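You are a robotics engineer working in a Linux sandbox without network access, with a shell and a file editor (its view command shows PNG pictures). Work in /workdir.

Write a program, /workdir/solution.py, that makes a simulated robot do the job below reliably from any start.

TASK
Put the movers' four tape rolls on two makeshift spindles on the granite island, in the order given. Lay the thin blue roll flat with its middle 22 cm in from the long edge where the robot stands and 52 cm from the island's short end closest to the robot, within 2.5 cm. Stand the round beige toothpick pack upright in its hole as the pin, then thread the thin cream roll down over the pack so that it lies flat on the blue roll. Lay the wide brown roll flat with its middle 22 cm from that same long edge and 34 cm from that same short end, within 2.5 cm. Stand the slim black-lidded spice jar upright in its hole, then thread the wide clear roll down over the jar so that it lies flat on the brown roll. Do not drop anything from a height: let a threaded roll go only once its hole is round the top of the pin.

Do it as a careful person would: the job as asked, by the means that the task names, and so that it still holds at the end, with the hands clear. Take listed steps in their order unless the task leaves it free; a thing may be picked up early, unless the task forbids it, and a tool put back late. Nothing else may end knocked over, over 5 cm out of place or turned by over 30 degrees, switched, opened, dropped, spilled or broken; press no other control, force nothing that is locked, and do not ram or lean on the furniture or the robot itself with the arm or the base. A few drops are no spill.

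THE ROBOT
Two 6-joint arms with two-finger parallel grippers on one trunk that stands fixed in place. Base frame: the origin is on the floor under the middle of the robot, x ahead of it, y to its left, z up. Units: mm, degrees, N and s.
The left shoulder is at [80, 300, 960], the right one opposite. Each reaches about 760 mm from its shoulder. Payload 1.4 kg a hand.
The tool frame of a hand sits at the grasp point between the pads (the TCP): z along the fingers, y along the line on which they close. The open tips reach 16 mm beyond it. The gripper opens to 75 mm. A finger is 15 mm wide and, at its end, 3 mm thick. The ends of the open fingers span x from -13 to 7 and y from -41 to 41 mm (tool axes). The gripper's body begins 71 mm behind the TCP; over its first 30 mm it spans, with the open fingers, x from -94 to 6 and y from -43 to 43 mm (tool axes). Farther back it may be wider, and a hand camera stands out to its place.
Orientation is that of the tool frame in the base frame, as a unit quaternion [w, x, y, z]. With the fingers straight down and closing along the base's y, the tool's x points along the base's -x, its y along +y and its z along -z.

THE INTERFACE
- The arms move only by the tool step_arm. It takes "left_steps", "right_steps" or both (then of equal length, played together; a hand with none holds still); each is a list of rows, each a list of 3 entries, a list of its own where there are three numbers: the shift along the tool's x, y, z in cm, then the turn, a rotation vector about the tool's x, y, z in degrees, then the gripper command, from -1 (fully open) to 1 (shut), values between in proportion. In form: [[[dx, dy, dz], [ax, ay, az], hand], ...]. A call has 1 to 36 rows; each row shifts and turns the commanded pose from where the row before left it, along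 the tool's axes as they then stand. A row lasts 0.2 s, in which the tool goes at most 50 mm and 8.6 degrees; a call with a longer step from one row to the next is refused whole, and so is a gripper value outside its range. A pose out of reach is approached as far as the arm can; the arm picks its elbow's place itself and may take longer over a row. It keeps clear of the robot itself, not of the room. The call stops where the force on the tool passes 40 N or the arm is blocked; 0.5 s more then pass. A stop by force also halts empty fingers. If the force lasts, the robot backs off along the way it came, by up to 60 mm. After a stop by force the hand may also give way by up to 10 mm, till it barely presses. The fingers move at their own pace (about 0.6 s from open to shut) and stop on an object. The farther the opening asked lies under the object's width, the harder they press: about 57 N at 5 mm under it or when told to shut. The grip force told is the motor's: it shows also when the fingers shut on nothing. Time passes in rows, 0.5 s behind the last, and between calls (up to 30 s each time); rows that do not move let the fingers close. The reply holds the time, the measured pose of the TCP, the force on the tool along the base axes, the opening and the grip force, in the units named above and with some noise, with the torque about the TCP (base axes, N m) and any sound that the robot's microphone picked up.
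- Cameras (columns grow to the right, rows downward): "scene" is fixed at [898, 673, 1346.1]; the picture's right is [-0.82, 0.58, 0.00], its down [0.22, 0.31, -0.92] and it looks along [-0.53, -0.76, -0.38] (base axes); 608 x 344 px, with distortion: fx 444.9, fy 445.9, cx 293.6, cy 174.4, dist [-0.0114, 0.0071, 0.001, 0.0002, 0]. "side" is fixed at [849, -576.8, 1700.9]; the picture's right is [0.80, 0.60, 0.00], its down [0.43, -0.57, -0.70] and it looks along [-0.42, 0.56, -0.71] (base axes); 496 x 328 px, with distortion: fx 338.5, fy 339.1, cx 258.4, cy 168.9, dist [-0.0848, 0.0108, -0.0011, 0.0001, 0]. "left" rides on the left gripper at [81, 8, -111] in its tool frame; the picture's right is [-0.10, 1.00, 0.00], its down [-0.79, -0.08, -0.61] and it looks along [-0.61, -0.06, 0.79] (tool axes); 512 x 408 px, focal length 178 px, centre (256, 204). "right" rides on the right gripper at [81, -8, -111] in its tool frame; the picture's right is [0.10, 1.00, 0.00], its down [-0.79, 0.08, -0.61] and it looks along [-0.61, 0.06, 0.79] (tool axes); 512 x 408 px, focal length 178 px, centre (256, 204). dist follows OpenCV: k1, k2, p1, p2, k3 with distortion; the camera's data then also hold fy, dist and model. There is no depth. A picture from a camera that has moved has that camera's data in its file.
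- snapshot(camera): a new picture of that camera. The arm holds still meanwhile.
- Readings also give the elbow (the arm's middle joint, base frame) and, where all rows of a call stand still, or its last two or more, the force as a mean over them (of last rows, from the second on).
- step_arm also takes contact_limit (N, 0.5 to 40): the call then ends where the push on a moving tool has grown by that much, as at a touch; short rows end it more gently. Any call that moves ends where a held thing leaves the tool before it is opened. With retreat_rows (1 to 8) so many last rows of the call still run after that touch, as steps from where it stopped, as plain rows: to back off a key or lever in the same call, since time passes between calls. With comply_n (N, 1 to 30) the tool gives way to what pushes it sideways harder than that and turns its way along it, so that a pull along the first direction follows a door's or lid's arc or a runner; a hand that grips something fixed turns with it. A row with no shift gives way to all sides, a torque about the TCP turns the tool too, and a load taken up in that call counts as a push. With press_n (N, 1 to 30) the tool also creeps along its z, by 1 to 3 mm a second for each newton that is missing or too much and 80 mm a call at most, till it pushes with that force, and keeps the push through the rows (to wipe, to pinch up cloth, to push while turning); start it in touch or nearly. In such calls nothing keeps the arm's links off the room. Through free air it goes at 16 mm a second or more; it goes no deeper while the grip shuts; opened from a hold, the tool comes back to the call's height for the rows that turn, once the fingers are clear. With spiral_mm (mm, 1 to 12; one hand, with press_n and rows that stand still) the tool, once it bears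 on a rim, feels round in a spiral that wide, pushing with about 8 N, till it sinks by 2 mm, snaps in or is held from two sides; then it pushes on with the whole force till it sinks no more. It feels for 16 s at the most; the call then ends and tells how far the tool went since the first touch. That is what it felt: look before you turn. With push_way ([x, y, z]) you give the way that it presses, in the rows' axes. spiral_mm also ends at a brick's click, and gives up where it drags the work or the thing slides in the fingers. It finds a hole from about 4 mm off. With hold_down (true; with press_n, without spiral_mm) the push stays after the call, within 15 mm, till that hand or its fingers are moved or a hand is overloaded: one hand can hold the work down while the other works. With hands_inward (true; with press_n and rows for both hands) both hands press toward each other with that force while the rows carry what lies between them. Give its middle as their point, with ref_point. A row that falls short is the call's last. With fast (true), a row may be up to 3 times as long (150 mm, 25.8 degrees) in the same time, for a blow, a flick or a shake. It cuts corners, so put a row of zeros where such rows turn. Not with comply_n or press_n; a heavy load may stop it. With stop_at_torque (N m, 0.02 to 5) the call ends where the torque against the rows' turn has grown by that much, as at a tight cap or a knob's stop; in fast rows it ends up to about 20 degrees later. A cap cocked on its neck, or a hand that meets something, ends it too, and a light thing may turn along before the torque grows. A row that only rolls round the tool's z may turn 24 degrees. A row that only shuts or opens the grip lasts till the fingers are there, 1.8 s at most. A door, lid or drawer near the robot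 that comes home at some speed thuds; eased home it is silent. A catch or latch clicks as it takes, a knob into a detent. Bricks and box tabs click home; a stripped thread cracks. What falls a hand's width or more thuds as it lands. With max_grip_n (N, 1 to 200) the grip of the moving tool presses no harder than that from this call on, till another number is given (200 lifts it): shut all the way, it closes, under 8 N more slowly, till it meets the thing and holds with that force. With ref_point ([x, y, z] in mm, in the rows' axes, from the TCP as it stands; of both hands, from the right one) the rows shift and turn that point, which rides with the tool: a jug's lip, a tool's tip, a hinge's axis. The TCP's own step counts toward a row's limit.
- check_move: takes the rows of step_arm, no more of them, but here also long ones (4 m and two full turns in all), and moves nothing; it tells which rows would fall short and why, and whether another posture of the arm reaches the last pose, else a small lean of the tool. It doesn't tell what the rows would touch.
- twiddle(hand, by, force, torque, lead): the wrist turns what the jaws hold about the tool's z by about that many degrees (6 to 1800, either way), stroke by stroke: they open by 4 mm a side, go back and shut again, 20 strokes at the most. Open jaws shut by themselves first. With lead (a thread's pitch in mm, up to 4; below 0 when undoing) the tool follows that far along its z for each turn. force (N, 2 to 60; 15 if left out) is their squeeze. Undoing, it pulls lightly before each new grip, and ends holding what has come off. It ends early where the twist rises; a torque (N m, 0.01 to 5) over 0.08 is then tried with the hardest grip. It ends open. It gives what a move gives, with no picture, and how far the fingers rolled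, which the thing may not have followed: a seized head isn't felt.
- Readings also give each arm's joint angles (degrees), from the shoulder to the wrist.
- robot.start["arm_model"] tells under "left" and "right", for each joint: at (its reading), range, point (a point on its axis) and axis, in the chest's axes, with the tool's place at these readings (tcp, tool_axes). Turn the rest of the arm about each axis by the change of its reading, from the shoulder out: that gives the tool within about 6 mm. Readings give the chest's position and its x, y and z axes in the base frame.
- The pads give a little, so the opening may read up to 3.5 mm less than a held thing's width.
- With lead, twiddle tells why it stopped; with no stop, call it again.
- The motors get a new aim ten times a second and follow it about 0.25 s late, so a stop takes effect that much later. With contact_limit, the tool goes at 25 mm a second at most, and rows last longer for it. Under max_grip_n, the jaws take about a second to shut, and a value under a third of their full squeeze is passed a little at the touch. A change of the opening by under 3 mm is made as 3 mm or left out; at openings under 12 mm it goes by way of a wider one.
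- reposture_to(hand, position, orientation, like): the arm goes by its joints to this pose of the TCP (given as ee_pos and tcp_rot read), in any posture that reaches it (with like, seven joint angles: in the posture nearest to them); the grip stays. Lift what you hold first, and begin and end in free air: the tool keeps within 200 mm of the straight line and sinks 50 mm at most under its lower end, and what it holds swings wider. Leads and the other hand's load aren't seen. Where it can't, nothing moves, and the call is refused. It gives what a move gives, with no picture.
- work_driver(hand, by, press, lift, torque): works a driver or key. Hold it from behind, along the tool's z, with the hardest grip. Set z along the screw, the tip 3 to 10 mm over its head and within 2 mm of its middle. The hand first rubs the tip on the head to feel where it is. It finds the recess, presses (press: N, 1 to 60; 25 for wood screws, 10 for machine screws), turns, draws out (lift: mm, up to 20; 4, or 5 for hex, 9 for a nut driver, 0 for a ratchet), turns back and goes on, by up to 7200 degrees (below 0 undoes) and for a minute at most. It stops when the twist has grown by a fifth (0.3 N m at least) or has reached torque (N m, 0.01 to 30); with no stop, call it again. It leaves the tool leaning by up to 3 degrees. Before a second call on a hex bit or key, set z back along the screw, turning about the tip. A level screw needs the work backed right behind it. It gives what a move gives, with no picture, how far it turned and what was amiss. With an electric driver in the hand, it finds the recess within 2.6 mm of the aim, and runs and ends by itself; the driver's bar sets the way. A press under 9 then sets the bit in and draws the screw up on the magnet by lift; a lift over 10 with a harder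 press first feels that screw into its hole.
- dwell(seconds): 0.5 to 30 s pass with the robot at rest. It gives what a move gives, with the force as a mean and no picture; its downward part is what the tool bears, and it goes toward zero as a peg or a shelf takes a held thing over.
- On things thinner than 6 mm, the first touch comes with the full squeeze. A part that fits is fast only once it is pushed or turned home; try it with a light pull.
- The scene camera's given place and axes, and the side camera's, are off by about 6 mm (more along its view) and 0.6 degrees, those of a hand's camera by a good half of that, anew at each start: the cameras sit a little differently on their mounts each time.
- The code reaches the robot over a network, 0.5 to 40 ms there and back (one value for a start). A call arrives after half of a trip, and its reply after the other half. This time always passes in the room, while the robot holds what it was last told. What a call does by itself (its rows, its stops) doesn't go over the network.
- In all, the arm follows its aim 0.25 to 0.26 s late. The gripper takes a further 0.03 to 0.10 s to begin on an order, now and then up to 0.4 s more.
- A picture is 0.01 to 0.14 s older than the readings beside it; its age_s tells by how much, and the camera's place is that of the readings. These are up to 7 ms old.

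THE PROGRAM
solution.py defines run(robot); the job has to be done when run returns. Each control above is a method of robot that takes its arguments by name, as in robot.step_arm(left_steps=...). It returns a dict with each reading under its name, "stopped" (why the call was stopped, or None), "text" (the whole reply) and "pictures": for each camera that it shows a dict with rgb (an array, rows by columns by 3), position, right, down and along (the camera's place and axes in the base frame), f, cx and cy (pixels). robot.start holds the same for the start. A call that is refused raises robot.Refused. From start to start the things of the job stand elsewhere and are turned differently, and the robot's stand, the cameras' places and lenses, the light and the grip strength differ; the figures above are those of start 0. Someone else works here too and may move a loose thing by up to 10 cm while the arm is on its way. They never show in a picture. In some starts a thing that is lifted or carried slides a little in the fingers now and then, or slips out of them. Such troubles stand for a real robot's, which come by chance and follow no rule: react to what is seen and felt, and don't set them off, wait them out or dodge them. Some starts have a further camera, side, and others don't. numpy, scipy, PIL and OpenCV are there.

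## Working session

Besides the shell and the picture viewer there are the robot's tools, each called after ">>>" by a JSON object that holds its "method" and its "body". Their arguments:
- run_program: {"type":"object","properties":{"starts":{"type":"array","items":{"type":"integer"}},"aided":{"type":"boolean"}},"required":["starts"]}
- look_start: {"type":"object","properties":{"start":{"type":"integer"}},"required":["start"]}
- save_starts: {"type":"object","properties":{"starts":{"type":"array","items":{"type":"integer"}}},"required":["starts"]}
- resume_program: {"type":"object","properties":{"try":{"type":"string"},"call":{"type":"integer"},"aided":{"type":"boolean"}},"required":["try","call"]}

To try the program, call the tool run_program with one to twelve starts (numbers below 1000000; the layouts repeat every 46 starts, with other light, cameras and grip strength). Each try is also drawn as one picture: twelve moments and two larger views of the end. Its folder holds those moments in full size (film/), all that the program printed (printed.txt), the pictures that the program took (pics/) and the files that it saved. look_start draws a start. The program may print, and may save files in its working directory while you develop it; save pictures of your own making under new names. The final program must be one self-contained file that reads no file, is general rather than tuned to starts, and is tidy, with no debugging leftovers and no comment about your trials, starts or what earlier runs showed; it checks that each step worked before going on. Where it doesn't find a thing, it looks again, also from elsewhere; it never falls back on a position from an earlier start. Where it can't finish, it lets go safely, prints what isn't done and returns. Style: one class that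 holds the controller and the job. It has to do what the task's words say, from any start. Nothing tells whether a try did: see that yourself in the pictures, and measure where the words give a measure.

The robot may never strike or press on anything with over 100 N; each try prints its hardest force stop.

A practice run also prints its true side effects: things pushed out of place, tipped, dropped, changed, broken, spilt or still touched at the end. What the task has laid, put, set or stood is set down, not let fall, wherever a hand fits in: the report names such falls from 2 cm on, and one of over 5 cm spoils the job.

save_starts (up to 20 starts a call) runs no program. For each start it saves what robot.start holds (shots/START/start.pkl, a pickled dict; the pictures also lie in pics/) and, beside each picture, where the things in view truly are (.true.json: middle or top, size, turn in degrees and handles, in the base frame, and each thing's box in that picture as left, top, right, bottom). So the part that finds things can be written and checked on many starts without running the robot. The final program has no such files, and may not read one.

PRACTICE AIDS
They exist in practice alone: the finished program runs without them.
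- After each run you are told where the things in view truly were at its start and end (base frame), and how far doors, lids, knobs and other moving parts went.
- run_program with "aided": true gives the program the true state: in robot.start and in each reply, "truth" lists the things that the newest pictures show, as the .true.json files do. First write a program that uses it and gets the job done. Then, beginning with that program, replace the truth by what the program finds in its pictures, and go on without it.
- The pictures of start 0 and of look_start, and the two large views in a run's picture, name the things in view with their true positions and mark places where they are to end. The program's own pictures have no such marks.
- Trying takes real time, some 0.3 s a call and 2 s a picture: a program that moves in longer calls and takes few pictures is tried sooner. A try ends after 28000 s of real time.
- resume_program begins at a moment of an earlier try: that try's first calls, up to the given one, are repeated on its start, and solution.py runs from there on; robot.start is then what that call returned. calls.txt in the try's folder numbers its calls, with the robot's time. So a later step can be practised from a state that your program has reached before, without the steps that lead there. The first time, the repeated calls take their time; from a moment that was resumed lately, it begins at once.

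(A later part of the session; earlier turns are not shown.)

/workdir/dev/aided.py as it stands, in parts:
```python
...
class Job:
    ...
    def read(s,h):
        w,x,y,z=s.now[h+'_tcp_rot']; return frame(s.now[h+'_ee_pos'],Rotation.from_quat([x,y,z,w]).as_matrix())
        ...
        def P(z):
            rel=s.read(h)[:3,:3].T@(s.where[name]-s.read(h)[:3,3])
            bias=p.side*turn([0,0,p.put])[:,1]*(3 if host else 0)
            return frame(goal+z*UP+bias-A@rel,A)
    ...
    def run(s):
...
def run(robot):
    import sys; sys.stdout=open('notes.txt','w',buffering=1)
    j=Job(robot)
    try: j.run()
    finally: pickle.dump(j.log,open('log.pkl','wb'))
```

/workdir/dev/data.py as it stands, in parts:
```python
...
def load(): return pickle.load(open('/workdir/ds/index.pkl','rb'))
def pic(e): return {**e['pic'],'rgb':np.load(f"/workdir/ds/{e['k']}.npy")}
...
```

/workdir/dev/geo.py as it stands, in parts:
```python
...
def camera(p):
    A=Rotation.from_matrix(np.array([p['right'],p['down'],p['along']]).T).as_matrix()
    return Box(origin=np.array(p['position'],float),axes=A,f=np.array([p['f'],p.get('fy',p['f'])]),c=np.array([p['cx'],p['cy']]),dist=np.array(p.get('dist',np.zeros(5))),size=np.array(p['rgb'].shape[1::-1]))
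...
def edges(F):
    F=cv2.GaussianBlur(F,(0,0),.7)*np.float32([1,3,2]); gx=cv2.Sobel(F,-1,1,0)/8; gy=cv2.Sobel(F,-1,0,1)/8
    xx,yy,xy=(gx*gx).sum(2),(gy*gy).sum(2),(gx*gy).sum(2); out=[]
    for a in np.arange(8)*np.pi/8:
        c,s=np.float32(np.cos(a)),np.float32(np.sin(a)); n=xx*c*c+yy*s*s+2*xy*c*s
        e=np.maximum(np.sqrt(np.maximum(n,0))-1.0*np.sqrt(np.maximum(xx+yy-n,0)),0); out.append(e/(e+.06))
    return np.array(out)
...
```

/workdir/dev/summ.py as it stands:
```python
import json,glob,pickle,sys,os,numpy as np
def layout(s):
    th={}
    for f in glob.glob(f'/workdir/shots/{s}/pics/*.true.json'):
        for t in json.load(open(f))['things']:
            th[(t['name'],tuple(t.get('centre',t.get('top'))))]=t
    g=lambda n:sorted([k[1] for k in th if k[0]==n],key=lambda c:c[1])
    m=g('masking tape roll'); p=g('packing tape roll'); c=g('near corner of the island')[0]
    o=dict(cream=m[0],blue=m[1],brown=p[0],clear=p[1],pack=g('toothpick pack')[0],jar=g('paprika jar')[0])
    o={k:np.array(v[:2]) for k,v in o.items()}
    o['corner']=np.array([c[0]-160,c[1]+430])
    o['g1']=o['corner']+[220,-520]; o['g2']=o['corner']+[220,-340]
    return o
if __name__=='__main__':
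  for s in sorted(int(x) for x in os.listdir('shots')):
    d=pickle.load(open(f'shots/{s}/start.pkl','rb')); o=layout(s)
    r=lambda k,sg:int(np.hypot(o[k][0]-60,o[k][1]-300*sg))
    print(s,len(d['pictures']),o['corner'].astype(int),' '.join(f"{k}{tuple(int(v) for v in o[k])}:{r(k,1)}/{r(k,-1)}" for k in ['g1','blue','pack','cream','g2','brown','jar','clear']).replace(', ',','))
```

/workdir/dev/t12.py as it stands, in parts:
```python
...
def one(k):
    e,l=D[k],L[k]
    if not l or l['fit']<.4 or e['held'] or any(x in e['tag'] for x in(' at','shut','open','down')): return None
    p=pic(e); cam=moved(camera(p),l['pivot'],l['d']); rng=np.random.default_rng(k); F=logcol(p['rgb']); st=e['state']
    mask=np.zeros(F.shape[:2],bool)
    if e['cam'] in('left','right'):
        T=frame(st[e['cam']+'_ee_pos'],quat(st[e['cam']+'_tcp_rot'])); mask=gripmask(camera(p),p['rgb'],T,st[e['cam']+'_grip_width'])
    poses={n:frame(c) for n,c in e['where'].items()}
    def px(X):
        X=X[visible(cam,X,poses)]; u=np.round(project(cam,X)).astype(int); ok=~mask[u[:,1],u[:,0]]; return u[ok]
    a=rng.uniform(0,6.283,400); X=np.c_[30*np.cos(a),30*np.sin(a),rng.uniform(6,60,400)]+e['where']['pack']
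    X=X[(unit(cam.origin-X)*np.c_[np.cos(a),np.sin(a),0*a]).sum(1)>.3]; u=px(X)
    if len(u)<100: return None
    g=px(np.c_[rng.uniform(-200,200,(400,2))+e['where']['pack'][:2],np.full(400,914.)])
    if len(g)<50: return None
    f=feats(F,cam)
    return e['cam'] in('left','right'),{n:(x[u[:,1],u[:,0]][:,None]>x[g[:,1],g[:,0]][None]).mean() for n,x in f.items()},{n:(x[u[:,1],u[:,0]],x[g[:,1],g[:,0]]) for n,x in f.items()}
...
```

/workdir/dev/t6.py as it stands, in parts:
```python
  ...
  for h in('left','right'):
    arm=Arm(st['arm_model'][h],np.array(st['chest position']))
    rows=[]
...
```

```bash
mkdir -p /workdir/src; cd /workdir/src; cat > head.py <<'EOF'
"""Threads four tape rolls on two makeshift spindles on the granite island.

Things are round, so a pose is six numbers: the middle of the foot and the axis. One Kalman filter holds
these poses, the island's corner and the error of every camera. Units are mm and degrees.
"""
import itertools
from types import SimpleNamespace as Record

import cv2
import numpy as np
from scipy.spatial.transform import Rotation

TOP, SLAB = 914.0, 30.0
UP = np.array([0.0, 0.0, 1.0])
HANDS = ("left", "right")

# Mean and spread of log brightness, warmth, tint and upright stripes, with the granite's colour as zero.
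PAINTS = {
    "granite": ((0, 0, 0, -0.45), (0.11, 0.04, 0.012, 0.45)),
    "shade": ((-0.3, 0.02, 0.015, -0.4), (0.2, 0.06, 0.025, 0.55)),
    "glare": ((0.3, -0.11, -0.01, -0.3), (0.16, 0.06, 0.016, 0.6)),
    "blue": ((-0.65, -0.56, -0.12, -0.4), (0.25, 0.1, 0.07, 0.8)),
    "blue top": ((-0.15, -0.52, -0.09, -0.4), (0.2, 0.14, 0.08, 0.9)),
    "cream": ((0, -0.045, -0.029, -0.5), (0.17, 0.026, 0.009, 0.6)),
    "cream top": ((0.43, -0.09, -0.043, -0.5), (0.09, 0.03, 0.015, 0.9)),
    "brown": ((-0.72, 0.45, 0.01, -0.2), (0.17, 0.09, 0.025, 0.8)),
    "brown top": ((-0.22, 0.3, 0.025, -0.6), (0.17, 0.13, 0.028, 0.8)),
    "clear": ((-0.3, 0.35, -0.125, -0.3), (0.17, 0.06, 0.025, 0.8)),
    "clear top": ((0.17, 0.24, -0.125, -0.6), (0.11, 0.09, 0.035, 0.9)),
    "card": ((-0.55, 0.165, -0.01, -0.6), (0.22, 0.04, 0.018, 0.7)),
    "card top": ((0.07, 0.14, -0.045, -0.6), (0.15, 0.08, 0.03, 1.0)),
    "sticks": ((-0.1, -0.01, 0.002, 0.65), (0.17, 0.027, 0.01, 0.55)),
    "stick tips": ((0.45, -0.09, -0.03, -0.2), (0.07, 0.028, 0.024, 0.6)),
    "label": ((0.13, -0.14, -0.005, -0.1), (0.2, 0.04, 0.022, 0.8)),
    "spice": ((-0.78, 0.11, 0.55, -0.3), (0.24, 0.1, 0.17, 0.9)),
    "lid": ((-1.1, -0.13, 0.02, -0.4), (0.28, 0.09, 0.07, 1.0)),
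    "lid top": ((-0.6, -0.21, -0.005, -0.6), (0.2, 0.05, 0.025, 0.8)),
}
PAINT = {name: index for index, name in enumerate(PAINTS)}
STONE, NOTHING = len(PAINTS), len(PAINTS) + 1


def thing(*tubes):
    """A thing made of tubes: outer radius, inner radius, bottom, top, paint of the wall, paint of the top."""
    return Record(tubes=[(*tube[:4], PAINT[tube[4]], PAINT[tube[5]]) for tube in tubes],
                  radius=tubes[0][0], hole=tubes[-1][1], height=tubes[-1][3])


def roll(paint, radius, height):
    return thing((radius, 41, 0, height, paint, paint + " top"), (41, 38, 0, height, "card", "card top"))


THINGS = {
    "blue": roll("blue", 50, 24),
    "brown": roll("brown", 54, 48),
    "clear": roll("clear", 54, 48),
    "jar": thing((22, 0, 0, 12, "spice", "spice"), (22, 0, 12, 72, "label", "spice"),
                 (21, 0, 72, 86, "spice", "spice"), (19.5, 0, 86, 100, "lid", "lid top")),
    "cream": roll("cream", 50, 24),
    "pack": thing((29.5, 0, 0, 66, "sticks", "stick tips")),
}

# One finger's outline as the hand camera sees it, in tool axes with y counted from the pad.
FINGER = np.array([(-53, 0, -55), (-8, 0, 14.4), (7.5, 0, 16), (6, 2.4, 16), (5.3, 7.6, -10.6), (6.5, 24.4, -53.6),
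                   (8, 26, -68), (-60, 26, -70), (8, -40, -68)])


def unit(vectors):
    return vectors / (np.linalg.norm(vectors, axis=-1, keepdims=True) + 1e-12)


def turn(rotation_vector):
    return Rotation.from_rotvec(rotation_vector, degrees=True).as_matrix()


def frame(point, axes=np.eye(3)):
    result = np.eye(4)
    result[:3, :3], result[:3, 3] = axes, point
    return result


def carried(by, pose):
    """A thing's pose, given in the frame `by`, in that frame's parent."""
    return np.r_[by[:3, :3] @ pose[:3] + by[:3, 3], by[:3, :3] @ pose[3:]]


def blur(image, sigma):
    return cv2.GaussianBlur(image, (0, 0), sigma)


def project(view, points):
    depth = points[..., 2:]
    return np.where(depth > 5, points[..., :2] / np.maximum(depth, 5) * view.focal + view.centre, -99)


def cells(view, points):
    """Row and column of the pixels that show the points; those outside land on the unusable border."""
    pixels = np.clip(project(view, points) + 0.5, 0, np.array(view.usable.shape[::-1]) - 1).astype(int)
    return pixels[..., 1], pixels[..., 0]


def sample(image, pixels):
    return cv2.remap(image, pixels.astype(np.float32), None, cv2.INTER_LINEAR, borderMode=cv2.BORDER_REPLICATE)


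def cast(name, pose, rays):
    """How far along each ray from the camera it meets the thing, and the paint there."""
    foot, axis = pose[:3], unit(pose[3:])
    eye_height, rise = -foot @ axis, rays @ axis + 1e-9
    eye, flat = -foot - eye_height * axis, rays - rise[:, None] * axis
    a, b = (flat ** 2).sum(1) + 1e-9, flat @ eye

    def within(radius):
        root = np.sqrt(np.maximum(b * b - a * (eye @ eye - radius ** 2), 0))
        return (-b - root) / a, (-b + root) / a

    depth, paint = np.full(len(rays), np.inf), np.full(len(rays), NOTHING)
    for outer, inner, bottom, top, wall, face in THINGS[name].tubes:
        ends = (bottom - eye_height) / rise, (top - eye_height) / rise
        enter, leave = within(outer)
        enter, leave = np.maximum(enter, np.minimum(*ends)), np.minimum(leave, np.maximum(*ends))
        hole = within(inner)
        enter = np.where((enter > hole[0]) & (enter < hole[1]), hole[1], enter)
        hit = (enter > 0) & (enter < leave) & (enter < depth)
        depth[hit], paint[hit] = enter[hit], np.where(enter == ends[1], face, wall)[hit]
    return depth, paint


def climb(score, start, spread, rounds, rng):
    """Cross-entropy search for the best score; `score` gets the present guess and the tries round it."""
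    best, scatter = start, 2 * spread
    for _ in range(rounds):
        tries = best + rng.standard_normal((240, len(start))) @ np.linalg.cholesky(scatter).T
        surprise = ((tries - start) * np.linalg.solve(spread, (tries - start).T).T).sum(1)
        elite = tries[np.argsort(0.004 * surprise - score(best, tries))[:14]]
        best, scatter = elite.mean(0), 1.5 * np.cov(elite.T) + 0.1 * scatter
    return best

EOF
cat > see.py <<'EOF'

    # ---- Pictures

    def develop(self, camera, picture):
        """Turns a picture into maps of how much each pixel looks like each paint."""
        rgb, centre = np.asarray(picture["rgb"]), np.array([picture["cx"], picture["cy"]], float)
        focal = picture["f"]
        if picture.get("dist") is not None:
            lens = lambda fy: np.array([[focal, 0, centre[0]], [0, fy, centre[1]], [0, 0, 1]])
            maps = cv2.initUndistortRectifyMap(lens(picture["fy"]), np.array(picture["dist"], float), None,
                                               lens(focal), rgb.shape[1::-1], cv2.CV_32FC1)
            rgb = cv2.remap(rgb, *maps, cv2.INTER_CUBIC)
        view = Record(camera=camera, focal=focal, centre=centre, told=self.camera_frame(picture),
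                      usable=np.pad(np.ones(np.array(rgb.shape[:2]) - 4, bool), 2))
        red, green, blue = np.log(rgb.astype(np.float32) + 12).transpose(2, 0, 1)
        warmth = green - blue
        colour = np.dstack([(red + 2 * green + blue) / 4, warmth, red - green - 0.55 * warmth])
        fingers = np.zeros(rgb.shape[:2], np.uint8)
        if camera in HANDS:
            view.tool = view.told @ np.linalg.inv(self.arms[camera].mount)
            self.drift(camera, view.tool)
            for outline in self.fingers(camera):
                pixels = project(view, outline - self.arms[camera].mount_error).round().astype(np.int32)
                cv2.fillConvexPoly(fingers, cv2.convexHull(pixels), 1)
            fingers[int(pixels[6, 1]):] = 1
            fingers = cv2.dilate(fingers, np.ones((5, 5), np.uint8))
        place = self.placed(view, self.state)
        top = np.dstack(np.broadcast_arrays(*np.ogrid[390:900:8, -550:170:8], TOP)).reshape(-1, 3)
        top = (top - place[:3, 3]) @ place[:3, :3]
        bare = (view.usable & (fingers == 0))[cells(view, top)]
        bare[bare] = self.scenery(self.poses(view), top[bare])[1] == NOTHING
        if bare.sum() > 150:
            self.granite[camera] = np.median(blur(colour, 1)[cells(view, top[bare])], 0)
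        view.colour = colour - self.granite.get(camera, np.median(colour, (0, 1)))
        smooth = blur(view.colour, 0.7)
        grey = (smooth[..., 0] < -0.3) & (abs(smooth[..., 1] + 0.2) < 0.16) & (abs(smooth[..., 2]) < 0.08)
        view.usable &= cv2.dilate(fingers & grey, np.ones((5, 5), np.uint8)) == 0
        view.paints = self.paint_maps([*smooth.transpose(2, 0, 1), self.stripes(view, place[2, :3])])
        return view

    @staticmethod
    def camera_frame(picture):
        axes = np.array([picture["right"], picture["down"], picture["along"]]).T
        return frame(picture["position"], Rotation.from_matrix(axes).as_matrix())

    @staticmethod
    def stripes(view, up):
        """Log ratio of the contrast across the upright direction to that along it."""
        rows, columns = np.indices(view.usable.shape)
        angle = np.arctan2(up[1] - (rows - view.centre[1]) / view.focal * up[2],
                           up[0] - (columns - view.centre[0]) / view.focal * up[2]).astype(np.float32)
        dx, dy = (cv2.Scharr(view.colour[..., 0].copy(), -1, *order) / 32 for order in ((1, 0), (0, 1)))
        across, along = dx * np.sin(angle) - dy * np.cos(angle), dx * np.cos(angle) + dy * np.sin(angle)
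        return np.log((blur(abs(across), 1.8) + 0.002) / (blur(abs(along), 1.8) + 0.002))

    @staticmethod
    def paint_maps(features):
        density = np.array([(1 + sum(((x - m) / s) ** 2 for x, m, s in zip(features, mean, spread)) / 12) ** -8
                            / (34 * float(np.prod(spread))) for mean, spread in PAINTS.values()])
        stone = density[0] + 0.25 * density[1] + 0.1 * density[2]
        warm = np.exp(-((features[1] - 0.03) / 0.13) ** 4 - (features[2] / 0.07) ** 4)
        return np.concatenate([density / (density + stone + 0.5), [warm, 0 * warm]])

    def fingers(self, hand):
        """Both fingers' outlines in the frame of the hand's camera, as it is told."""
        mount = self.arms[hand].mount
        outline = FINGER + [0, self.now[hand + "_grip_width"] / 2, 0]
        return [(outline * [1, side, 1] - mount[:3, 3]) @ mount[:3, :3] for side in (1, -1)]

    def calibrate(self, view):
        """Finds from the fingers' outline how the camera really sits on its hand."""
        steps = np.linspace(0.1, 0.9, 6)[:, None, None]
        points, outward = [], []
        for side, outline in zip((1, -1), self.fingers(view.camera)):
            runs = np.diff(outline[:6], axis=0)
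            points.append(outline[:5] + steps * runs)
            outward.append(unit(side * np.cross(runs, points[-1])[..., :2]))
        points, outward = np.reshape(points, (-1, 3)), np.reshape(outward, (-1, 2))
        light = np.minimum(view.colour[..., 0], -0.3)

        def contrast(_, errors, gap):
            pixels = project(view, points - errors[:, None])
            return 2 * (sample(light, pixels + gap * outward) - sample(light, pixels - gap * outward)).mean(1)

        rough = climb(lambda *args: contrast(*args, 3), np.zeros(3), 9 * np.eye(3), 3, self.rng)
        self.arms[view.camera].mount_error = climb(lambda *args: contrast(*args, 1), rough, 4 * np.eye(3), 5, self.rng)

    # ---- Fitting one thing in one picture; poses are in the camera's frame

    @staticmethod
    def scenery(poses, rays):
        """Depth and paint of the first thing on each ray."""
        depth, paint = np.full(len(rays), np.inf), np.full(len(rays), NOTHING)
        for name, pose in poses.items():
            own_depth, own_paint = cast(name, pose, rays)
            paint, depth = np.where(own_depth < depth, own_paint, paint), np.minimum(own_depth, depth)
        return depth, paint

    def patch(self, name, pose, others):
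        """Points on the thing and beside it, with the paint that they should and should not show."""
        shape, axis = THINGS[name], unit(pose[3:])
        middle = pose[:3] + axis * shape.height / 2
        across = unit(np.cross(axis, middle))
        upward = unit(np.cross(middle, across))
        tall = shape.height / 2 * abs(axis @ upward) + shape.radius * abs(axis @ unit(middle))
        count = np.arange(520)
        spots = (2 * np.c_[count / len(count), count * 0.618034 % 1] - 1) * [shape.radius + 10, tall + 10] * 1.15
        rays = middle + spots @ [across, upward]
        depth, paint = cast(name, pose, rays)
        on, cover = np.isfinite(depth), self.scenery(others, rays)[0]
        if not on.any():
            return Record(points=rays, paint=paint, on=0.0 * count, off=0.0 * count)
        weight = on / np.sqrt(np.bincount(paint)[paint])
        gaps = np.linalg.norm(spots[~on, None] - spots[on], axis=2)
        paint[~on] = paint[on][gaps.argmin(1)]
        off = np.zeros(len(rays))
        off[~on] = np.exp(-gaps.min(1) / 12)
        return Record(points=rays * np.where(on, depth, 1)[:, None], paint=paint,
                      on=weight / weight.sum() * (depth < cover), off=off / (off.sum() + 1e-9) * np.isinf(cover))

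    @staticmethod
    def rate(view, patch, pose, tries):
        """How well the picture shows the patch when its thing is moved from the pose to each try (up to 1)."""
        arms, leans = patch.points - pose[:3], tries[:, 3:] - pose[3:]
        points = tries[:, None, :3] + arms + leans[:, None] * (arms @ pose[3:])[:, None]
        rows, columns = cells(view, points - (leans @ arms.T)[..., None] * pose[3:])
        usable = view.usable[rows, columns]
        match = view.paints[patch.paint, rows, columns] * usable
        on, off = (match @ weight / (0.7 * (usable @ weight) + 0.3) for weight in (patch.on, patch.off))
        return on - off

    def outline(self, name, pose, others):
        """The thing's visible edges: points, normals, the paints behind and ahead, the length each stands for."""
        foot, axis = pose[:3], unit(pose[3:])
        across = unit(np.cross(axis, foot))
        toward = np.cross(axis, across)
        angles = (np.arange(40)[:, None] + 0.5) * np.pi / 20
        ring, tubes = np.cos(angles) * toward + np.sin(angles) * across, THINGS[name].tubes
        parts = [(foot + radius * ring + height * axis, np.cross(axis, ring), radius * np.pi / 20) for radius, height
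                 in sorted({(radius, height) for tube in tubes for radius in tube[:2] if radius for height in tube[2:4]})]
        for (radius, _, bottom, top, *_), side in itertools.product(tubes, (1, -1)):
            near = min(radius / max(-foot @ toward, 1e-6), 1)
            rim = foot + radius * (near * toward + side * np.sqrt(1 - near ** 2) * across)
            heights = np.arange(bottom + 2, top, 4)[:, None]
            parts.append((rim + heights * axis, np.tile(axis, (len(heights), 1)), 4))
        points, runs = (np.vstack([part[i] for part in parts]) for i in (0, 1))
        normals = np.cross(runs, unit(points))
        lengths = np.concatenate([np.full(len(part[0]), part[2]) for part in parts]) * np.linalg.norm(normals, axis=1)
        normals = unit(normals)
        depth, paint = self.scenery({**others, name: pose}, np.vstack([points - 0.3 * normals, points + 0.3 * normals]))
        behind, ahead = paint.reshape(2, -1)
        seen = (behind != ahead) & ((1 - depth.reshape(2, -1).min(0)) * np.linalg.norm(points, axis=1) < 7)
        return points[seen], normals[seen], behind[seen], ahead[seen], lengths[seen]

    @staticmethod
    def trace(view, points, normals, behind, ahead, reach):
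        """For each edge point: how many pixels along its normal the picture has that edge, and how clearly."""
        way, steps = unit(normals[:, :2]), np.arange(-reach - 2, reach + 2.1, 0.5)
        lines = project(view, points)[:, None] + steps[:, None] * way[:, None]
        colour = sum(sample(view.colour, lines + shift * way[:, None, ::-1] * [1, -1]) for shift in (-1.3, 0, 1.3)) / 3
        slope = np.linalg.norm((colour[:, 6:-2] - colour[:, 2:-6]) * [1, 2, 3], axis=2)
        columns, rows = np.clip(lines + 0.5, 0, np.array(view.usable.shape[::-1]) - 1).astype(int).transpose(2, 0, 1)
        change = view.paints[ahead[:, None], rows, columns] - view.paints[behind[:, None], rows, columns]
        steps = steps[4:-4]
        strength = slope / (slope + 0.15) * np.clip(0.15 + change[:, 8:] - change[:, :-8], 0.02, 1)
        each, best = np.arange(len(points)), (strength * np.exp(-0.5 * (steps / reach) ** 2)).argmax(1)
        nearby = np.clip(best[:, None] + np.arange(-3, 4), 0, len(steps) - 1)
        peak = slope[each[:, None], nearby] ** 4 + 1e-12
        offset = (peak * steps[nearby]).sum(1) / peak.sum(1)
        return offset, np.minimum(3 * strength[each, best], 1), view.usable[rows, columns][:, 3:-3].all(1)

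    def snap(self, view, edges, start, pose, spread):
        """Draws a pose onto the picture's edges; gives it with its covariance and the share of edges that fit."""
        prior, fitting = np.linalg.inv(spread), 0
        known = prior
        for reach in (4, 3, 2, 2):
            points, normals, behind, ahead, lengths = edges(pose)
            if len(points) < 6:
                break
            offset, clarity, usable = self.trace(view, points, normals, behind, ahead, reach)
            scale = view.focal / np.maximum(points[:, 2], 5)
            shift = normals * (scale / np.maximum(np.linalg.norm(normals[:, :2], axis=1), 0.1))[:, None]
            arms = points - pose[:3]
            rows = np.c_[shift, shift * (arms @ pose[3:])[:, None] - (shift @ pose[3:])[:, None] * arms]
            share = np.minimum(lengths * scale / 6, 1) * usable
            step = np.zeros(6)
            for _ in range(4):
                agreement = clarity / (1 + ((offset - rows @ step) / (0.3 * reach + 0.3)) ** 2) ** 2
                known = prior + rows.T @ (rows * (share * agreement)[:, None])
                step = np.linalg.solve(known, rows.T @ (share * agreement * offset) + prior @ (start - pose))
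            pose, fitting = pose + step, share @ agreement / (share.sum() + 1)
            pose[3:] = unit(pose[3:])
        return pose, np.linalg.inv(known), fitting

    def fit(self, view, name, start, spread, others):
        """The thing's pose near `start`, first by its colours and then by its edges."""
        score = lambda pose, tries: self.rate(view, self.patch(name, pose, others), pose, tries)
        pose = climb(score, start, spread, 4, self.rng)
        pose, noise, fitting = self.snap(view, lambda at: self.outline(name, at, others), start, pose, 4 * spread)
        return Record(pose=pose, noise=noise, colours=score(pose, pose[None])[0], edges=fitting)

    def scan(self, view, name, spots, others):
        """The best looking places for the upright thing among spots on the top."""
        eye = np.linalg.inv(self.placed(view, self.state))
        poses = np.c_[spots @ eye[:3, :3].T + eye[:3, 3], np.tile(eye[:3, 2], (len(spots), 1))]
        poses, spots = (array[view.usable[cells(view, poses[:, :3])] & (poses[:, 2] > 60)] for array in (poses, spots))
        blocks, scores = spots[:, :2] // 80 @ [1, 100], np.zeros(len(spots))
        for block in np.unique(blocks):
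            inside = poses[blocks == block]
            scores[blocks == block] = self.rate(view, self.patch(name, inside.mean(0), others), inside.mean(0), inside)
        found = []
        while len(found) < 3 and scores.size and scores.max() > 0.12:
            found.append(spots[scores.argmax()])
            scores[np.linalg.norm(spots - found[-1], axis=1) < 50] = 0
        return found
EOF
```

```text
(no output)
```

```bash
cd /workdir/src; cat > know.py <<'EOF'

    # ---- The filter

    def assume(self, name, value, deviations):
        """Sets one part of the state anew, unrelated to the rest."""
        part = self.part[name]
        self.state[part], self.doubt[part], self.doubt[:, part] = value, 0, 0
        self.doubt[part, part] = np.square(deviations)

    def loosen(self, name, deviations):
        self.doubt[self.part[name], self.part[name]] += np.square(deviations)

    def stand(self, name, foot, deviation):
        """Notes that a thing stands upright about there."""
        self.assume(name, np.r_[foot, UP], [deviation, deviation, 0.5, 0.005, 0.005, 0])
        self.found.add(name)

    def drift(self, hand, tool):
        """A hand's error changes as it moves."""
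        arm = self.arms[hand]
        change = np.linalg.inv(arm.seen_at) @ tool
        way = np.linalg.norm(change[:3, 3]) / 100 + Rotation.from_matrix(change[:3, :3]).magnitude() / 0.3
        kept = np.exp(-(0.3 + way) * (HAND_DRIFT / HAND_ERROR) ** 2 / 2)
        part, arm.seen_at = self.part[hand], tool
        self.state[part] *= kept
        self.doubt[part] *= kept[:, None]
        self.doubt[:, part] *= kept
        self.loosen(hand, HAND_ERROR * np.sqrt(1 - kept ** 2))

    def truly(self, camera, told, state):
        error = state[self.part[camera]]
        return frame(told[:3, 3] + error[:3], told[:3, :3] @ turn(error[3:]))

    def placed(self, view, state):
        """Where the view's camera really was."""
        if view.camera not in HANDS:
            return self.truly(view.camera, view.told, state)
        arm = self.arms[view.camera]
        return self.truly(view.camera, view.tool, state) @ arm.mount @ frame(arm.mount_error)

    def expected(self, view, name, state):
        """The pose of a thing or an island's edge in the camera's frame; a held thing's state is in tool axes."""
        if name in EDGES:
            x, y, yaw = state[self.part["corner"]]
            island, (middle, run) = frame([x, y, TOP], turn(yaw * UP)), np.array(EDGES[name], float)
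            outside = (view.told[:3, 3] - island[:3, 3]) @ np.cross(UP, run) > 0
            pose = carried(island, np.r_[middle - SLAB * outside * UP, run])
        else:
            pose = state[self.part[name]]
        if name in self.held:
            arm = self.arms[self.held[name]]
            if self.held[name] == view.camera:
                return carried(np.linalg.inv(arm.mount @ frame(arm.mount_error)), pose)
            pose = carried(self.truly(self.held[name], self.reading(self.held[name]), state), pose)
        return carried(np.linalg.inv(self.placed(view, state)), pose)

    def poses(self, view, but=None):
        return {name: self.expected(view, name, self.state) for name in THINGS if name in self.found and name != but}

    def linearise(self, view, name, state):
        pose, slopes = self.expected(view, name, state), np.zeros((6, len(state)))
        for part in {view.camera, self.held.get(name, view.camera), "corner" if name in EDGES else name}:
            for index in self.part[part]:
                nudged = state + 1e-3 * (np.arange(len(state)) == index)
                slopes[:, index] = (self.expected(view, name, nudged) - pose) * 1e3
        return pose, slopes

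    @staticmethod
    def slack(pose):
        """Covariance of what the plain shapes leave unexplained."""
        result = np.diag([0.3 + pose[:3] @ pose[:3] * 0.002 ** 2] * 3 + [0.015 ** 2] * 3)
        result[:3, :3] += np.outer(pose[:3], pose[:3]) * 0.012 ** 2
        return result

    def measure(self, view, name):
        """Fits a thing or an edge near where it is expected; None where too little of it is in view."""
        pose, slopes = self.linearise(view, name, self.state)
        others = self.poses(view, name)
        patch = self.patch(name, pose, others)
        if patch.on @ view.usable[cells(view, patch.points)] < 0.25:
            return None
        return self.fit(view, name, pose, slopes @ self.doubt @ slopes.T + self.slack(pose), others)

    def absorb(self, view, name, sight):
        """Corrects the state by a sighting, unless the two contradict each other."""
        state, noise = self.state, sight.noise + self.slack(sight.pose)
        for _ in range(3):
            pose, slopes = self.linearise(view, name, state)
            news = sight.pose - pose - slopes @ (self.state - state)
            weight = np.linalg.inv(slopes @ self.doubt @ slopes.T + noise)
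            gain = self.doubt @ slopes.T @ weight
            state = self.state + gain @ news
        sight.surprise = news @ weight @ news
        if sight.surprise > 30:
            return False
        doubt = self.doubt - gain @ slopes @ self.doubt
        self.state, self.doubt = state, (doubt + doubt.T) / 2
        return True

    def candidates(self, view, name, around=None):
        """Sightings of an upright thing anywhere on the top, or within a hand's breadth of a place; best first."""
        x, y, _ = self.state[self.part["corner"]]
        spots = np.dstack(np.broadcast_arrays(*np.ogrid[x + 10:920:7, -650:y - 10:7], TOP)).reshape(-1, 3)
        if around is not None:
            spots = spots[np.linalg.norm(spots - around, axis=1) < 160]
        for other in self.found & set(THINGS) - set(self.held) - {name}:
            gap = np.linalg.norm((spots - self.state[self.part[other]][:3])[:, :2], axis=1)
            spots = spots[(gap > THINGS[name].radius + THINGS[other].radius - 20)
                          | (gap < abs(THINGS[name].hole - THINGS[other].hole) / 2)]
        kept, sights = (self.state.copy(), self.doubt.copy(), set(self.found)), []
        for spot in self.scan(view, name, spots, self.poses(view, name)):
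            self.stand(name, spot, 12)
            sights.append(self.measure(view, name))
            if sights[-1]:
                sights[-1].spot = spot
        self.state, self.doubt, self.found = kept
        return sorted(filter(None, sights), key=lambda sight: -sight.quality)
EOF
python - <<'EOF'
s=open('/workdir/src/head.py').read()
s=s.replace('''HANDS = ("left", "right")
''','''HANDS = ("left", "right")
HAND_ERROR = np.array([5, 5, 7, 3, 3, 3.0])
HAND_DRIFT = np.array([1.8, 1.8, 1.8, 0.4, 0.4, 0.4])
CAMERA_ERROR = np.array([6, 6, 6, 0.5, 0.5, 0.5])

# The island's edges: a point counted from the corner, and the direction with the top on its right.
EDGES = {"long edge": ((0, -450, 0), (0, 1, 0)), "short end": ((240, 0, 0), (1, 0, 0))}
''')
open('/workdir/src/head.py','w').write(s)
s=open('/workdir/src/see.py').read()
s=s.replace('''        shape, axis = THINGS[name], unit(pose[3:])
        middle''','''        if name in EDGES:
            points, normals = self.outline(name, pose, others)[:2]
            sides = np.array([-0.025, -0.008, 0.008, 0.025])
            on = np.repeat(sides < 0, len(points)) / 120
            return Record(points=np.vstack([points + side * points[:, 2:] * normals for side in sides]),
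                          paint=np.full(len(on), STONE), on=on, off=on[::-1])
        shape, axis = THINGS[name], unit(pose[3:])
        middle''')
s=s.replace('''        foot, axis = pose[:3], unit(pose[3:])
        across = unit(np.cross(axis, foot))
''','''        foot, axis = pose[:3], unit(pose[3:])
        if name in EDGES:
            points = foot + np.linspace(-0.92, 0.92, 60)[:, None] * np.linalg.norm(EDGES[name][0]) * axis
            points = points[self.scenery(others, points)[1] == NOTHING]
            return (points, unit(np.cross(axis, points)), *(np.full(len(points), x) for x in (STONE, NOTHING, 6)))
        across = unit(np.cross(axis, foot))
''')
s=s.replace('''        return Record(pose=pose, noise=noise, colours=score(pose, pose[None])[0], edges=fitting)''',
'''        colours = score(pose, pose[None])[0]
        return Record(pose=pose, noise=noise, colours=colours, edges=fitting, quality=(colours + fitting) / 2)''')
open('/workdir/src/see.py','w').write(s)
EOF
cat > /workdir/src/init.py <<'EOF'

class Job:
    def __init__(self, robot):
        self.robot, self.now, self.rng = robot, robot.start, np.random.default_rng(0)
        pictures = robot.start["pictures"]
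        self.fixed = [camera for camera in pictures if camera not in HANDS]
        self.part = {name: 6 * i + np.arange(6) for i, name in enumerate([*THINGS, *HANDS, *self.fixed])}
        self.part["corner"] = 6 * len(self.part) + np.arange(3)
        size = self.part["corner"][-1] + 1
        self.state, self.doubt = np.zeros(size), np.zeros((size, size))
        self.found, self.held, self.granite, self.arms = set(), {}, {}, {}
        self.assume("corner", [300, 700, 0], [100, 300, 0.5])
        for camera in self.fixed:
            self.assume(camera, 0, CAMERA_ERROR)
        for hand in HANDS:
            self.assume(hand, 0, HAND_ERROR)
            tool = self.reading(hand)
            self.arms[hand] = Record(mount=np.linalg.inv(tool) @ self.camera_frame(pictures[hand]),
                                     mount_error=np.zeros(3), seen_at=tool)

    def reading(self, hand):
        w, x, y, z = self.now[hand + "_tcp_rot"]
        return frame(self.now[hand + "_ee_pos"], Rotation.from_quat([x, y, z, w]).as_matrix())
EOF
cat head.py init.py see.py know.py > ../dev/core.py
cat > ../dev/e1.py <<'EOF'
import sys,time,pickle,numpy as np,cv2
from core import *
from data import load,pic
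from multiprocessing import Pool
cv2.setNumThreads(1); np.set_printoptions(precision=2,suppress=True,linewidth=200)
D=load()
def job(s): return Job(Record(start=pickle.load(open(f'../shots/{s}/start.pkl','rb'))))
def one(e):
    j=job(e['start']); j.now=e['state']; t=time.time(); v=j.develop(e['cam'],pic(e)); t1=time.time()-t; out=[]
    j.assume('corner',np.r_[e['corner'],0],[5,5,.5])
    for n in THINGS:
        C=j.candidates(v,n)
        for c in C: out.append((e['k'],n,np.linalg.norm(c.spot-e['where'][n]),c.colours,c.edges,c.spot))
        good=[c for c in C if np.linalg.norm(c.spot-e['where'][n])<45]
        if good and good[0].quality>.3: j.stand(n,good[0].spot,20); j.absorb(v,n,good[0])
    return out,t1,time.time()-t
if __name__=='__main__':
    E=[e for e in D if (e['tag']=='start' and e['cam'] in('scene','side'))]
    with Pool(2) as P: R=P.map(one,E,2)
    print('time',np.mean([r[1:] for r in R],0)); R=[x for r in R for x in r[0]]; pickle.dump(R,open('../ds/e1.pkl','wb'))
    for n in THINGS:
        T=[r for r in R if r[1]==n and r[2]<45]; F=[r for r in R if r[1]==n and r[2]>=45]
        print(n,len({r[0] for r in T}),'of',len(E),'true col',np.percentile([r[3] for r in T],[0,5,25,50]),'edg',np.percentile([r[4] for r in T],[0,5,25,50]),'q',np.sort([(r[3]+r[4])/2 for r in T])[:8])
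        print('    false',[(r[0],round(r[3],2),round(r[4],2)) for r in sorted(F,key=lambda r:-r[3]-r[4])[:6]])
EOF
cd ../dev; export OMP_NUM_THREADS=1 OPENBLAS_NUM_THREADS=1; time python e1.py 2>&1 | sed 's/np.float64//g'
```

```text
time [0.09 4.67]
blue 68 of 68 true col [0.38 0.46 0.54 0.58] edg [0.48 0.54 0.6  0.63] q [0.44 0.47 0.49 0.5  0.5  0.52 0.53 0.53]
    false [(107, (0.32), (0.5)), (11, (0.29), (0.5)), (132, (0.34), (0.43)), (115, (0.29), (0.46)), (68, (0.3), (0.45)), (119, (0.32), (0.43))]
brown 68 of 68 true col [0.44 0.62 0.7  0.75] edg [0.43 0.55 0.58 0.6 ] q [0.52 0.57 0.57 0.59 0.6  0.6  0.6  0.61]
    false [(36, (0.85), (0.69)), (76, (0.83), (0.65)), (40, (0.78), (0.65)), (39, (0.84), (0.58)), (116, (0.79), (0.6)), (112, (0.74), (0.64))]
clear 68 of 68 true col [0.44 0.55 0.73 0.8 ] edg [0.45 0.55 0.59 0.63] q [0.44 0.46 0.5  0.55 0.55 0.58 0.62 0.62]
    false [(12, (0.85), (0.72)), (40, (0.9), (0.66)), (64, (0.9), (0.65)), (55, (0.85), (0.7)), (39, (0.81), (0.71)), (60, (0.88), (0.62))]
jar 68 of 68 true col [0.32 0.43 0.57 0.63] edg [0.52 0.57 0.62 0.64] q [0.43 0.46 0.51 0.53 0.53 0.53 0.54 0.56]
    false [(48, (0.64), (0.71)), (123, (0.65), (0.66)), (128, (0.58), (0.66)), (51, (0.41), (0.24)), (40, (0.28), (0.35)), (0, (0.3), (0.32))]
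cream 67 of 68 true col [0.34 0.48 0.64 0.72] edg [0.38 0.48 0.58 0.61] q [0.38 0.39 0.48 0.51 0.54 0.54 0.55 0.55]
    false [(100, (0.7), (0.67)), (123, (0.69), (0.66)), (104, (0.65), (0.61)), (0, (0.64), (0.61)), (0, (0.62), (0.61)), (92, (0.47), (0.47))]
pack 65 of 68 true col [0.27 0.34 0.42 0.47] edg [0.4  0.48 0.55 0.57] q [0.37 0.44 0.45 0.46 0.46 0.46 0.47 0.47]
    false [(96, (0.54), (0.59)), (92, (0.44), (0.59)), (92, (0.46), (0.57)), (68, (0.43), (0.55)), (64, (0.34), (0.59)), (64, (0.32), (0.33))]
real	2m41.571s
user	5m13.991s
sys	0m1.184s
```

```bash
cd /workdir/src; python - <<'EOF'
s=open('head.py').read()
s=s.replace('''    foot, axis = pose[:3], unit(pose[3:])
    eye_height, rise''','''    foot, axis, shape = pose[:3], unit(pose[3:]), THINGS[name]
    depth, paint = np.full(len(rays), np.inf), np.full(len(rays), NOTHING)
    middle = foot + axis * shape.height / 2
    if middle @ middle - np.max(unit(rays) @ middle, initial=0) ** 2 > shape.radius ** 2 + shape.height ** 2 / 4:
        return depth, paint
    eye_height, rise''')
s=s.replace('''    depth, paint = np.full(len(rays), np.inf), np.full(len(rays), NOTHING)
    for outer, inner, bottom, top, wall, face in THINGS[name].tubes:''','''    for outer, inner, bottom, top, wall, face in shape.tubes:''')
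open('head.py','w').write(s)
s=open('see.py').read()
old=s[s.index("        arms, leans = patch.points"):s.index("        usable = view.usable[rows, columns]")]
s=s.replace(old,'''        arms, leans = patch.points - pose[:3], (tries[:, 3:] - pose[3:])[..., None]
        turns = np.eye(3) + leans * pose[3:] - pose[3:, None] * leans.transpose(0, 2, 1)
        rows, columns = cells(view, (turns @ arms.T + tries[:, :3, None]).astype(np.float32).transpose(0, 2, 1))
''')
open('see.py','w').write(s)
s=open('head.py').read()
old=s[s.index("    pixels = np.clip(project(view, points) + 0.5"):s.index("def sample")]
s=s.replace(old,'''    scale = view.focal / np.maximum(points[..., 2], 0.01)
    return tuple(np.clip(points[..., i] * scale + float(view.centre[i] + 0.5), 0, size - 1).astype(np.int32)
                 for i, size in zip((1, 0), view.usable.shape))


''')
open('head.py','w').write(s)
EOF
cat head.py init.py see.py know.py > ../dev/core.py; cd ../dev
python - <<'EOF'
s=open('e1.py').read()
s=s.replace("        for c in C: out.append((e['k'],n,np.linalg.norm(c.spot-e['where'][n]),c.colours,c.edges,c.spot))\n        good=[c for c in C if np.linalg.norm(c.spot-e['where'][n])<45]",
"""        tr=carried(np.linalg.inv(j.placed(v,j.state)),np.r_[e['where'][n],UP])[:3]
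        off=lambda c:np.linalg.norm(unit(c.pose[:3])-unit(tr))*np.linalg.norm(tr)
        for c in C: out.append((e['k'],n,off(c)*1.5,c.colours,c.edges,c.spot))
        good=[c for c in C if off(c)<30]""")
open('e1.py','w').write(s)
EOF
export OMP_NUM_THREADS=1 OPENBLAS_NUM_THREADS=1; python - <<'EOF'
import cProfile,pstats,e1
e=[e for e in e1.D if e['tag']=='start' and e['cam']=='side'][3]
cProfile.run('e1.one(e)','/tmp/p'); pstats.Stats('/tmp/p').sort_stats('cumtime').print_stats(18)
EOF
time python e1.py 2>&1 | sed 's/np.float64//g'
```

```text
Wed Dec 30 00:22:52 2026    /tmp/p

         426607 function calls (426596 primitive calls) in 2.429 seconds

   Ordered by: cumulative time
   List reduced from 301 to 18 due to restriction <18>

   ncalls  tottime  percall  cumtime  percall filename:lineno(function)
        1    0.000    0.000    2.429    2.429 {built-in method builtins.exec}
        1    0.001    0.001    2.429    2.429 <string>:1(<module>)
        1    0.000    0.000    2.428    2.428 /workdir/dev/e1.py:8(one)
        6    0.003    0.001    2.328    0.388 /workdir/dev/core.py:497(candidates)
        6    0.021    0.003    1.865    0.311 /workdir/dev/core.py:384(scan)
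      690    0.483    0.001    1.486    0.002 /workdir/dev/core.py:270(patch)
      675    0.507    0.001    0.665    0.001 /workdir/dev/core.py:298(rate)
    17358    0.656    0.000    0.656    0.000 {method 'reduce' of 'numpy.ufunc' objects}
       15    0.001    0.000    0.455    0.030 /workdir/dev/core.py:472(measure)
       15    0.000    0.000    0.408    0.027 /workdir/dev/core.py:376(fit)
       75    0.000    0.000    0.295    0.004 /workdir/dev/core.py:378(<lambda>)
       15    0.004    0.000    0.275    0.018 /workdir/dev/core.py:139(climb)
     2598    0.086    0.000    0.225    0.000 /workdir/dev/core.py:113(cast)
      751    0.010    0.000    0.123    0.000 /workdir/dev/core.py:261(scenery)
       15    0.006    0.000    0.098    0.007 /workdir/dev/core.py:353(snap)
     8376    0.027    0.000    0.092    0.000 /workdir/dev/core.py:74(unit)
      704    0.030    0.000    0.086    0.000 /workdir/dev/core.py:102(cells)


time [0.08 2.32]
blue 68 of 68 true col [0.38 0.46 0.54 0.58] edg [0.48 0.54 0.6  0.63] q [0.44 0.47 0.49 0.5  0.5  0.52 0.53 0.53]
    false [(107, (0.32), (0.5)), (11, (0.29), (0.5)), (132, (0.34), (0.43)), (115, (0.29), (0.46)), (68, (0.3), (0.45)), (119, (0.32), (0.43))]
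brown 68 of 68 true col [0.44 0.61 0.7  0.75] edg [0.43 0.53 0.58 0.6 ] q [0.52 0.53 0.57 0.57 0.59 0.6  0.6  0.6 ]
    false [(0, (0.36), (0.51)), (108, (0.32), (0.54)), (15, (0.31), (0.5)), (123, (0.29), (0.52)), (19, (0.28), (0.53)), (68, (0.31), (0.5))]
clear 68 of 68 true col [0.46 0.54 0.73 0.81] edg [0.46 0.54 0.59 0.63] q [0.46 0.46 0.47 0.5  0.5  0.55 0.55 0.57]
    false [(51, (0.27), (0.41)), (32, (0.27), (0.4)), (11, (0.25), (0.41)), (68, (0.27), (0.39)), (60, (0.3), (0.35)), (67, (0.24), (0.4))]
jar 68 of 68 true col [0.32 0.44 0.57 0.63] edg [0.52 0.57 0.61 0.64] q [0.43 0.46 0.51 0.53 0.53 0.53 0.54 0.56]
    false [(51, (0.41), (0.24)), (40, (0.28), (0.35)), (0, (0.3), (0.32)), (0, (0.3), (0.32)), (112, (0.24), (0.37)), (31, (0.38), (0.22))]
cream 68 of 68 true col [0.19 0.39 0.62 0.69] edg [0.32 0.39 0.58 0.61] q [0.26 0.28 0.38 0.39 0.39 0.39 0.47 0.48]
    false [(52, (-0.02), (0.84)), (20, (-0.04), (0.59)), (107, (0.22), (0.19)), (24, (0.01), (0.38)), (12, (0.16), (0.19)), (95, (0.15), (0.19))]
pack 65 of 68 true col [0.27 0.34 0.42 0.46] edg [0.31 0.48 0.55 0.57] q [0.31 0.37 0.44 0.45 0.45 0.46 0.46 0.46]
    false [(111, (0.43), (0.2)), (127, (0.22), (0.4)), (111, (0.29), (0.32)), (71, (0.34), (0.23)), (131, (0.32), (0.23)), (11, (0.28), (0.28))]
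real	1m20.366s
user	2m35.965s
sys	0m0.916s
```

```bash
cd /workdir/src; python - <<'EOF'
s=open('see.py').read()
s=s.replace("weight = on / np.sqrt(np.bincount(paint)[paint])","weight = on / np.sqrt(np.bincount(paint)[paint]) * np.where(np.isin(paint, SHARED), 0.4, 1)")
s=s.replace("gaps = np.linalg.norm(spots[~on, None] - spots[on], axis=2)\n        paint[~on] = paint[on][gaps.argmin(1)]","gaps, nearest = KDTree(spots[on]).query(spots[~on])\n        paint[~on] = paint[on][nearest]").replace("np.exp(-gaps.min(1) / 12)","np.exp(-gaps / 12)")
open('see.py','w').write(s)
s=open('head.py').read()
s=s.replace("from scipy.spatial.transform","from scipy.spatial import KDTree\nfrom scipy.spatial.transform")
s=s.replace("STONE, NOTHING = len(PAINTS), len(PAINTS) + 1\n","SHARED = (PAINT[\"card\"], PAINT[\"card top\"])\nSTONE, NOTHING = len(PAINTS), len(PAINTS) + 1\n")
open('head.py','w').write(s)
EOF
cat >> know.py <<'EOF'

    # ---- Looking

    def follow(self, view, name):
        """Sees a known thing or edge where it is expected, and learns from it."""
        if name in THINGS:
            self.loosen(name, [1.5, 1.5, 1.5, 0.03, 0.03, 0.03] if name in self.held else [0.3, 0.3, 0, 0, 0, 0])
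        sight = self.measure(view, name)
        good = bool(sight) and sight.colours > 0.25 and sight.quality > 0.33 and self.absorb(view, name, sight)
        self.note(view, name, sight, good)
        return good

    def search(self, view, name):
        """Looks for a thing that is not where it was, or has not been seen yet."""
        around = self.state[self.part[name]][:3] if name in self.found else None
        for sight in self.candidates(view, name, around)[:1]:
            self.note(view, name + "?", sight, sight.quality > 0.4)
            if sight.quality > 0.4:
                self.stand(name, sight.spot, 40)
                return self.absorb(view, name, sight)
        return False

    def search_edge(self, view, name):
        """Slides an edge across the picture to where the granite ends."""
        index, kept = list(EDGES).index(name), self.state.copy()
        slot, scores = self.part["corner"][index], {}
        for place in np.arange(*[(200, 520), (60, 800)][index], 6.0):
            self.state[slot] = place
            pose = self.expected(view, name, self.state)
            scores[place] = self.rate(view, self.patch(name, pose, self.poses(view)), pose, pose[None])[0]
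        self.state[slot], spread = max(scores, key=scores.get), self.doubt[slot, slot]
        self.doubt[slot, slot] = 12 ** 2
        sight = self.measure(view, name)
        self.doubt[slot, slot] = spread
        self.note(view, name + "?", sight, None)
        if sight and sight.colours > 0.5 and self.absorb(view, name, sight):
            self.found.add(name)
        else:
            self.state = kept

    def study(self, view, wanted=(), edges=False):
        """Learns what a view shows, surest things first; gives the names of those seen."""
        def prominence(name):
            pose = self.expected(view, name, self.state)
            patch = self.patch(name, pose, self.poses(view, name))
            shown = patch.on @ view.usable[cells(view, patch.points)]
            return shown / np.linalg.norm(pose[:3]) * (1 if THINGS[name].hole else 0.4)

        order = sorted(self.found & set(THINGS), key=prominence, reverse=True)
        seen = {name for name in order if self.follow(view, name)}
        seen |= {name for name in wanted if name not in seen and name not in self.held and self.search(view, name)}
        for name in EDGES if edges else ():
            if name in self.found:
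                self.follow(view, name)
            elif name == "long edge" or "long edge" in self.found:
                self.search_edge(view, name)
        return seen

    def note(self, view, name, sight, good):
        pass
EOF
cat head.py init.py see.py know.py > ../dev/core.py; cd ../dev
cat > e2.py <<'EOF'
import sys,time,pickle,numpy as np,cv2
from core import *
from data import load,pic
from multiprocessing import Pool
cv2.setNumThreads(1); np.set_printoptions(precision=1,suppress=True,linewidth=200)
D=load()
class J(Job):
    def note(s,v,n,si,good): s.txt+=f" {n}:"+(f"{si.colours:.2f}/{si.edges:.2f}/{getattr(si,'surprise',-1):.0f}{'' if good else '!'}" if si else '-')
def job(s): return J(Record(start=pickle.load(open(f'../shots/{s}/start.pkl','rb'))))
def one(s):
    j=job(s); out=''
    for c in ('scene','side'):
        e=[e for e in D if e['run']==f's{s}' and e['cam']==c][0]; j.txt=''
        v=j.develop(c,pic(e)); j.study(v,[n for n in THINGS if n not in j.found],True)
        if '-v' in sys.argv: out+=f"   {c}{j.txt}\n"
        if c=='scene':
            w=np.array([j.state[j.part[n]][:2]-e['where'][n][:2] for n in THINGS if n in j.found]); first=(j.state[j.part['corner']][:2]-e['corner']-w.mean(0),set(THINGS)|set(EDGES)) ; first=(first[0],first[1]-j.found)
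    err=np.array([j.state[j.part[n]][:2]-e['where'][n][:2] for n in THINGS]); c=j.state[j.part['corner']]
    return out+f"{s} scene only {first} both: mean {err.mean(0)} worst {abs(err-err.mean(0)).max():.1f} corner rel {c[:2]-e['corner']-err.mean(0)} yaw {c[2]:.1f} {(set(THINGS)|set(EDGES))-j.found}"
if __name__=='__main__':
    with Pool(2) as P: print('\n'.join(P.map(one,[int(a) for a in sys.argv[1:] if a!='-v'] or range(34),1)))
EOF
export OMP_NUM_THREADS=1 OPENBLAS_NUM_THREADS=1; time python e2.py
```

```text
multiprocessing.pool.RemoteTraceback: 
"""
Traceback (most recent call last):
  File "/workdir/dev/e2.py", line 14, in one
    v=j.develop(c,pic(e)); j.study(v,[n for n in THINGS if n not in j.found],True)
                           ~~~~~~~^^^^^^^^^^^^^^^^^^^^^^^^^^^^^^^^^^^^^^^^^^^^^^^^
  File "/workdir/dev/core.py", line 572, in study
    self.search_edge(view, name)
    ~~~~~~~~~~~~~~~~^^^^^^^^^^^^
  File "/workdir/dev/core.py", line 549, in search_edge
    sight = self.measure(view, name)
  File "/workdir/dev/core.py", line 481, in measure
    return self.fit(view, name, pose, slopes @ self.doubt @ slopes.T + self.slack(pose), others)
           ~~~~~~~~^^^^^^^^^^^^^^^^^^^^^^^^^^^^^^^^^^^^^^^^^^^^^^^^^^^^^^^^^^^^^^^^^^^^^^^^^^^^^
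  File "/workdir/dev/core.py", line 381, in fit
    pose = climb(score, start, spread, 4, self.rng)
  File "/workdir/dev/core.py", line 145, in climb
    tries = best + rng.standard_normal((240, len(start))) @ np.linalg.cholesky(scatter).T
                                                            ~~~~~~~~~~~~~~~~~~^^^^^^^^^
numpy.linalg.LinAlgError: Matrix is not positive definite
"""

The above exception was the direct cause of the following exception:

Traceback (most recent call last):
  File "/workdir/dev/e2.py", line 21, in <module>
    with Pool(2) as P: print('\n'.join(P.map(one,[int(a) for a in sys.argv[1:] if a!='-v'] or range(34),1)))
                                       ~~~~~^^^^^^^^^^^^^^^^^^^^^^^^^^^^^^^^^^^^^^^^^^^^^^^^^^^^^^^^^^^^^^
numpy.linalg.LinAlgError: Matrix is not positive definite

real	0m36.153s
user	1m9.960s
sys	0m0.698s
```

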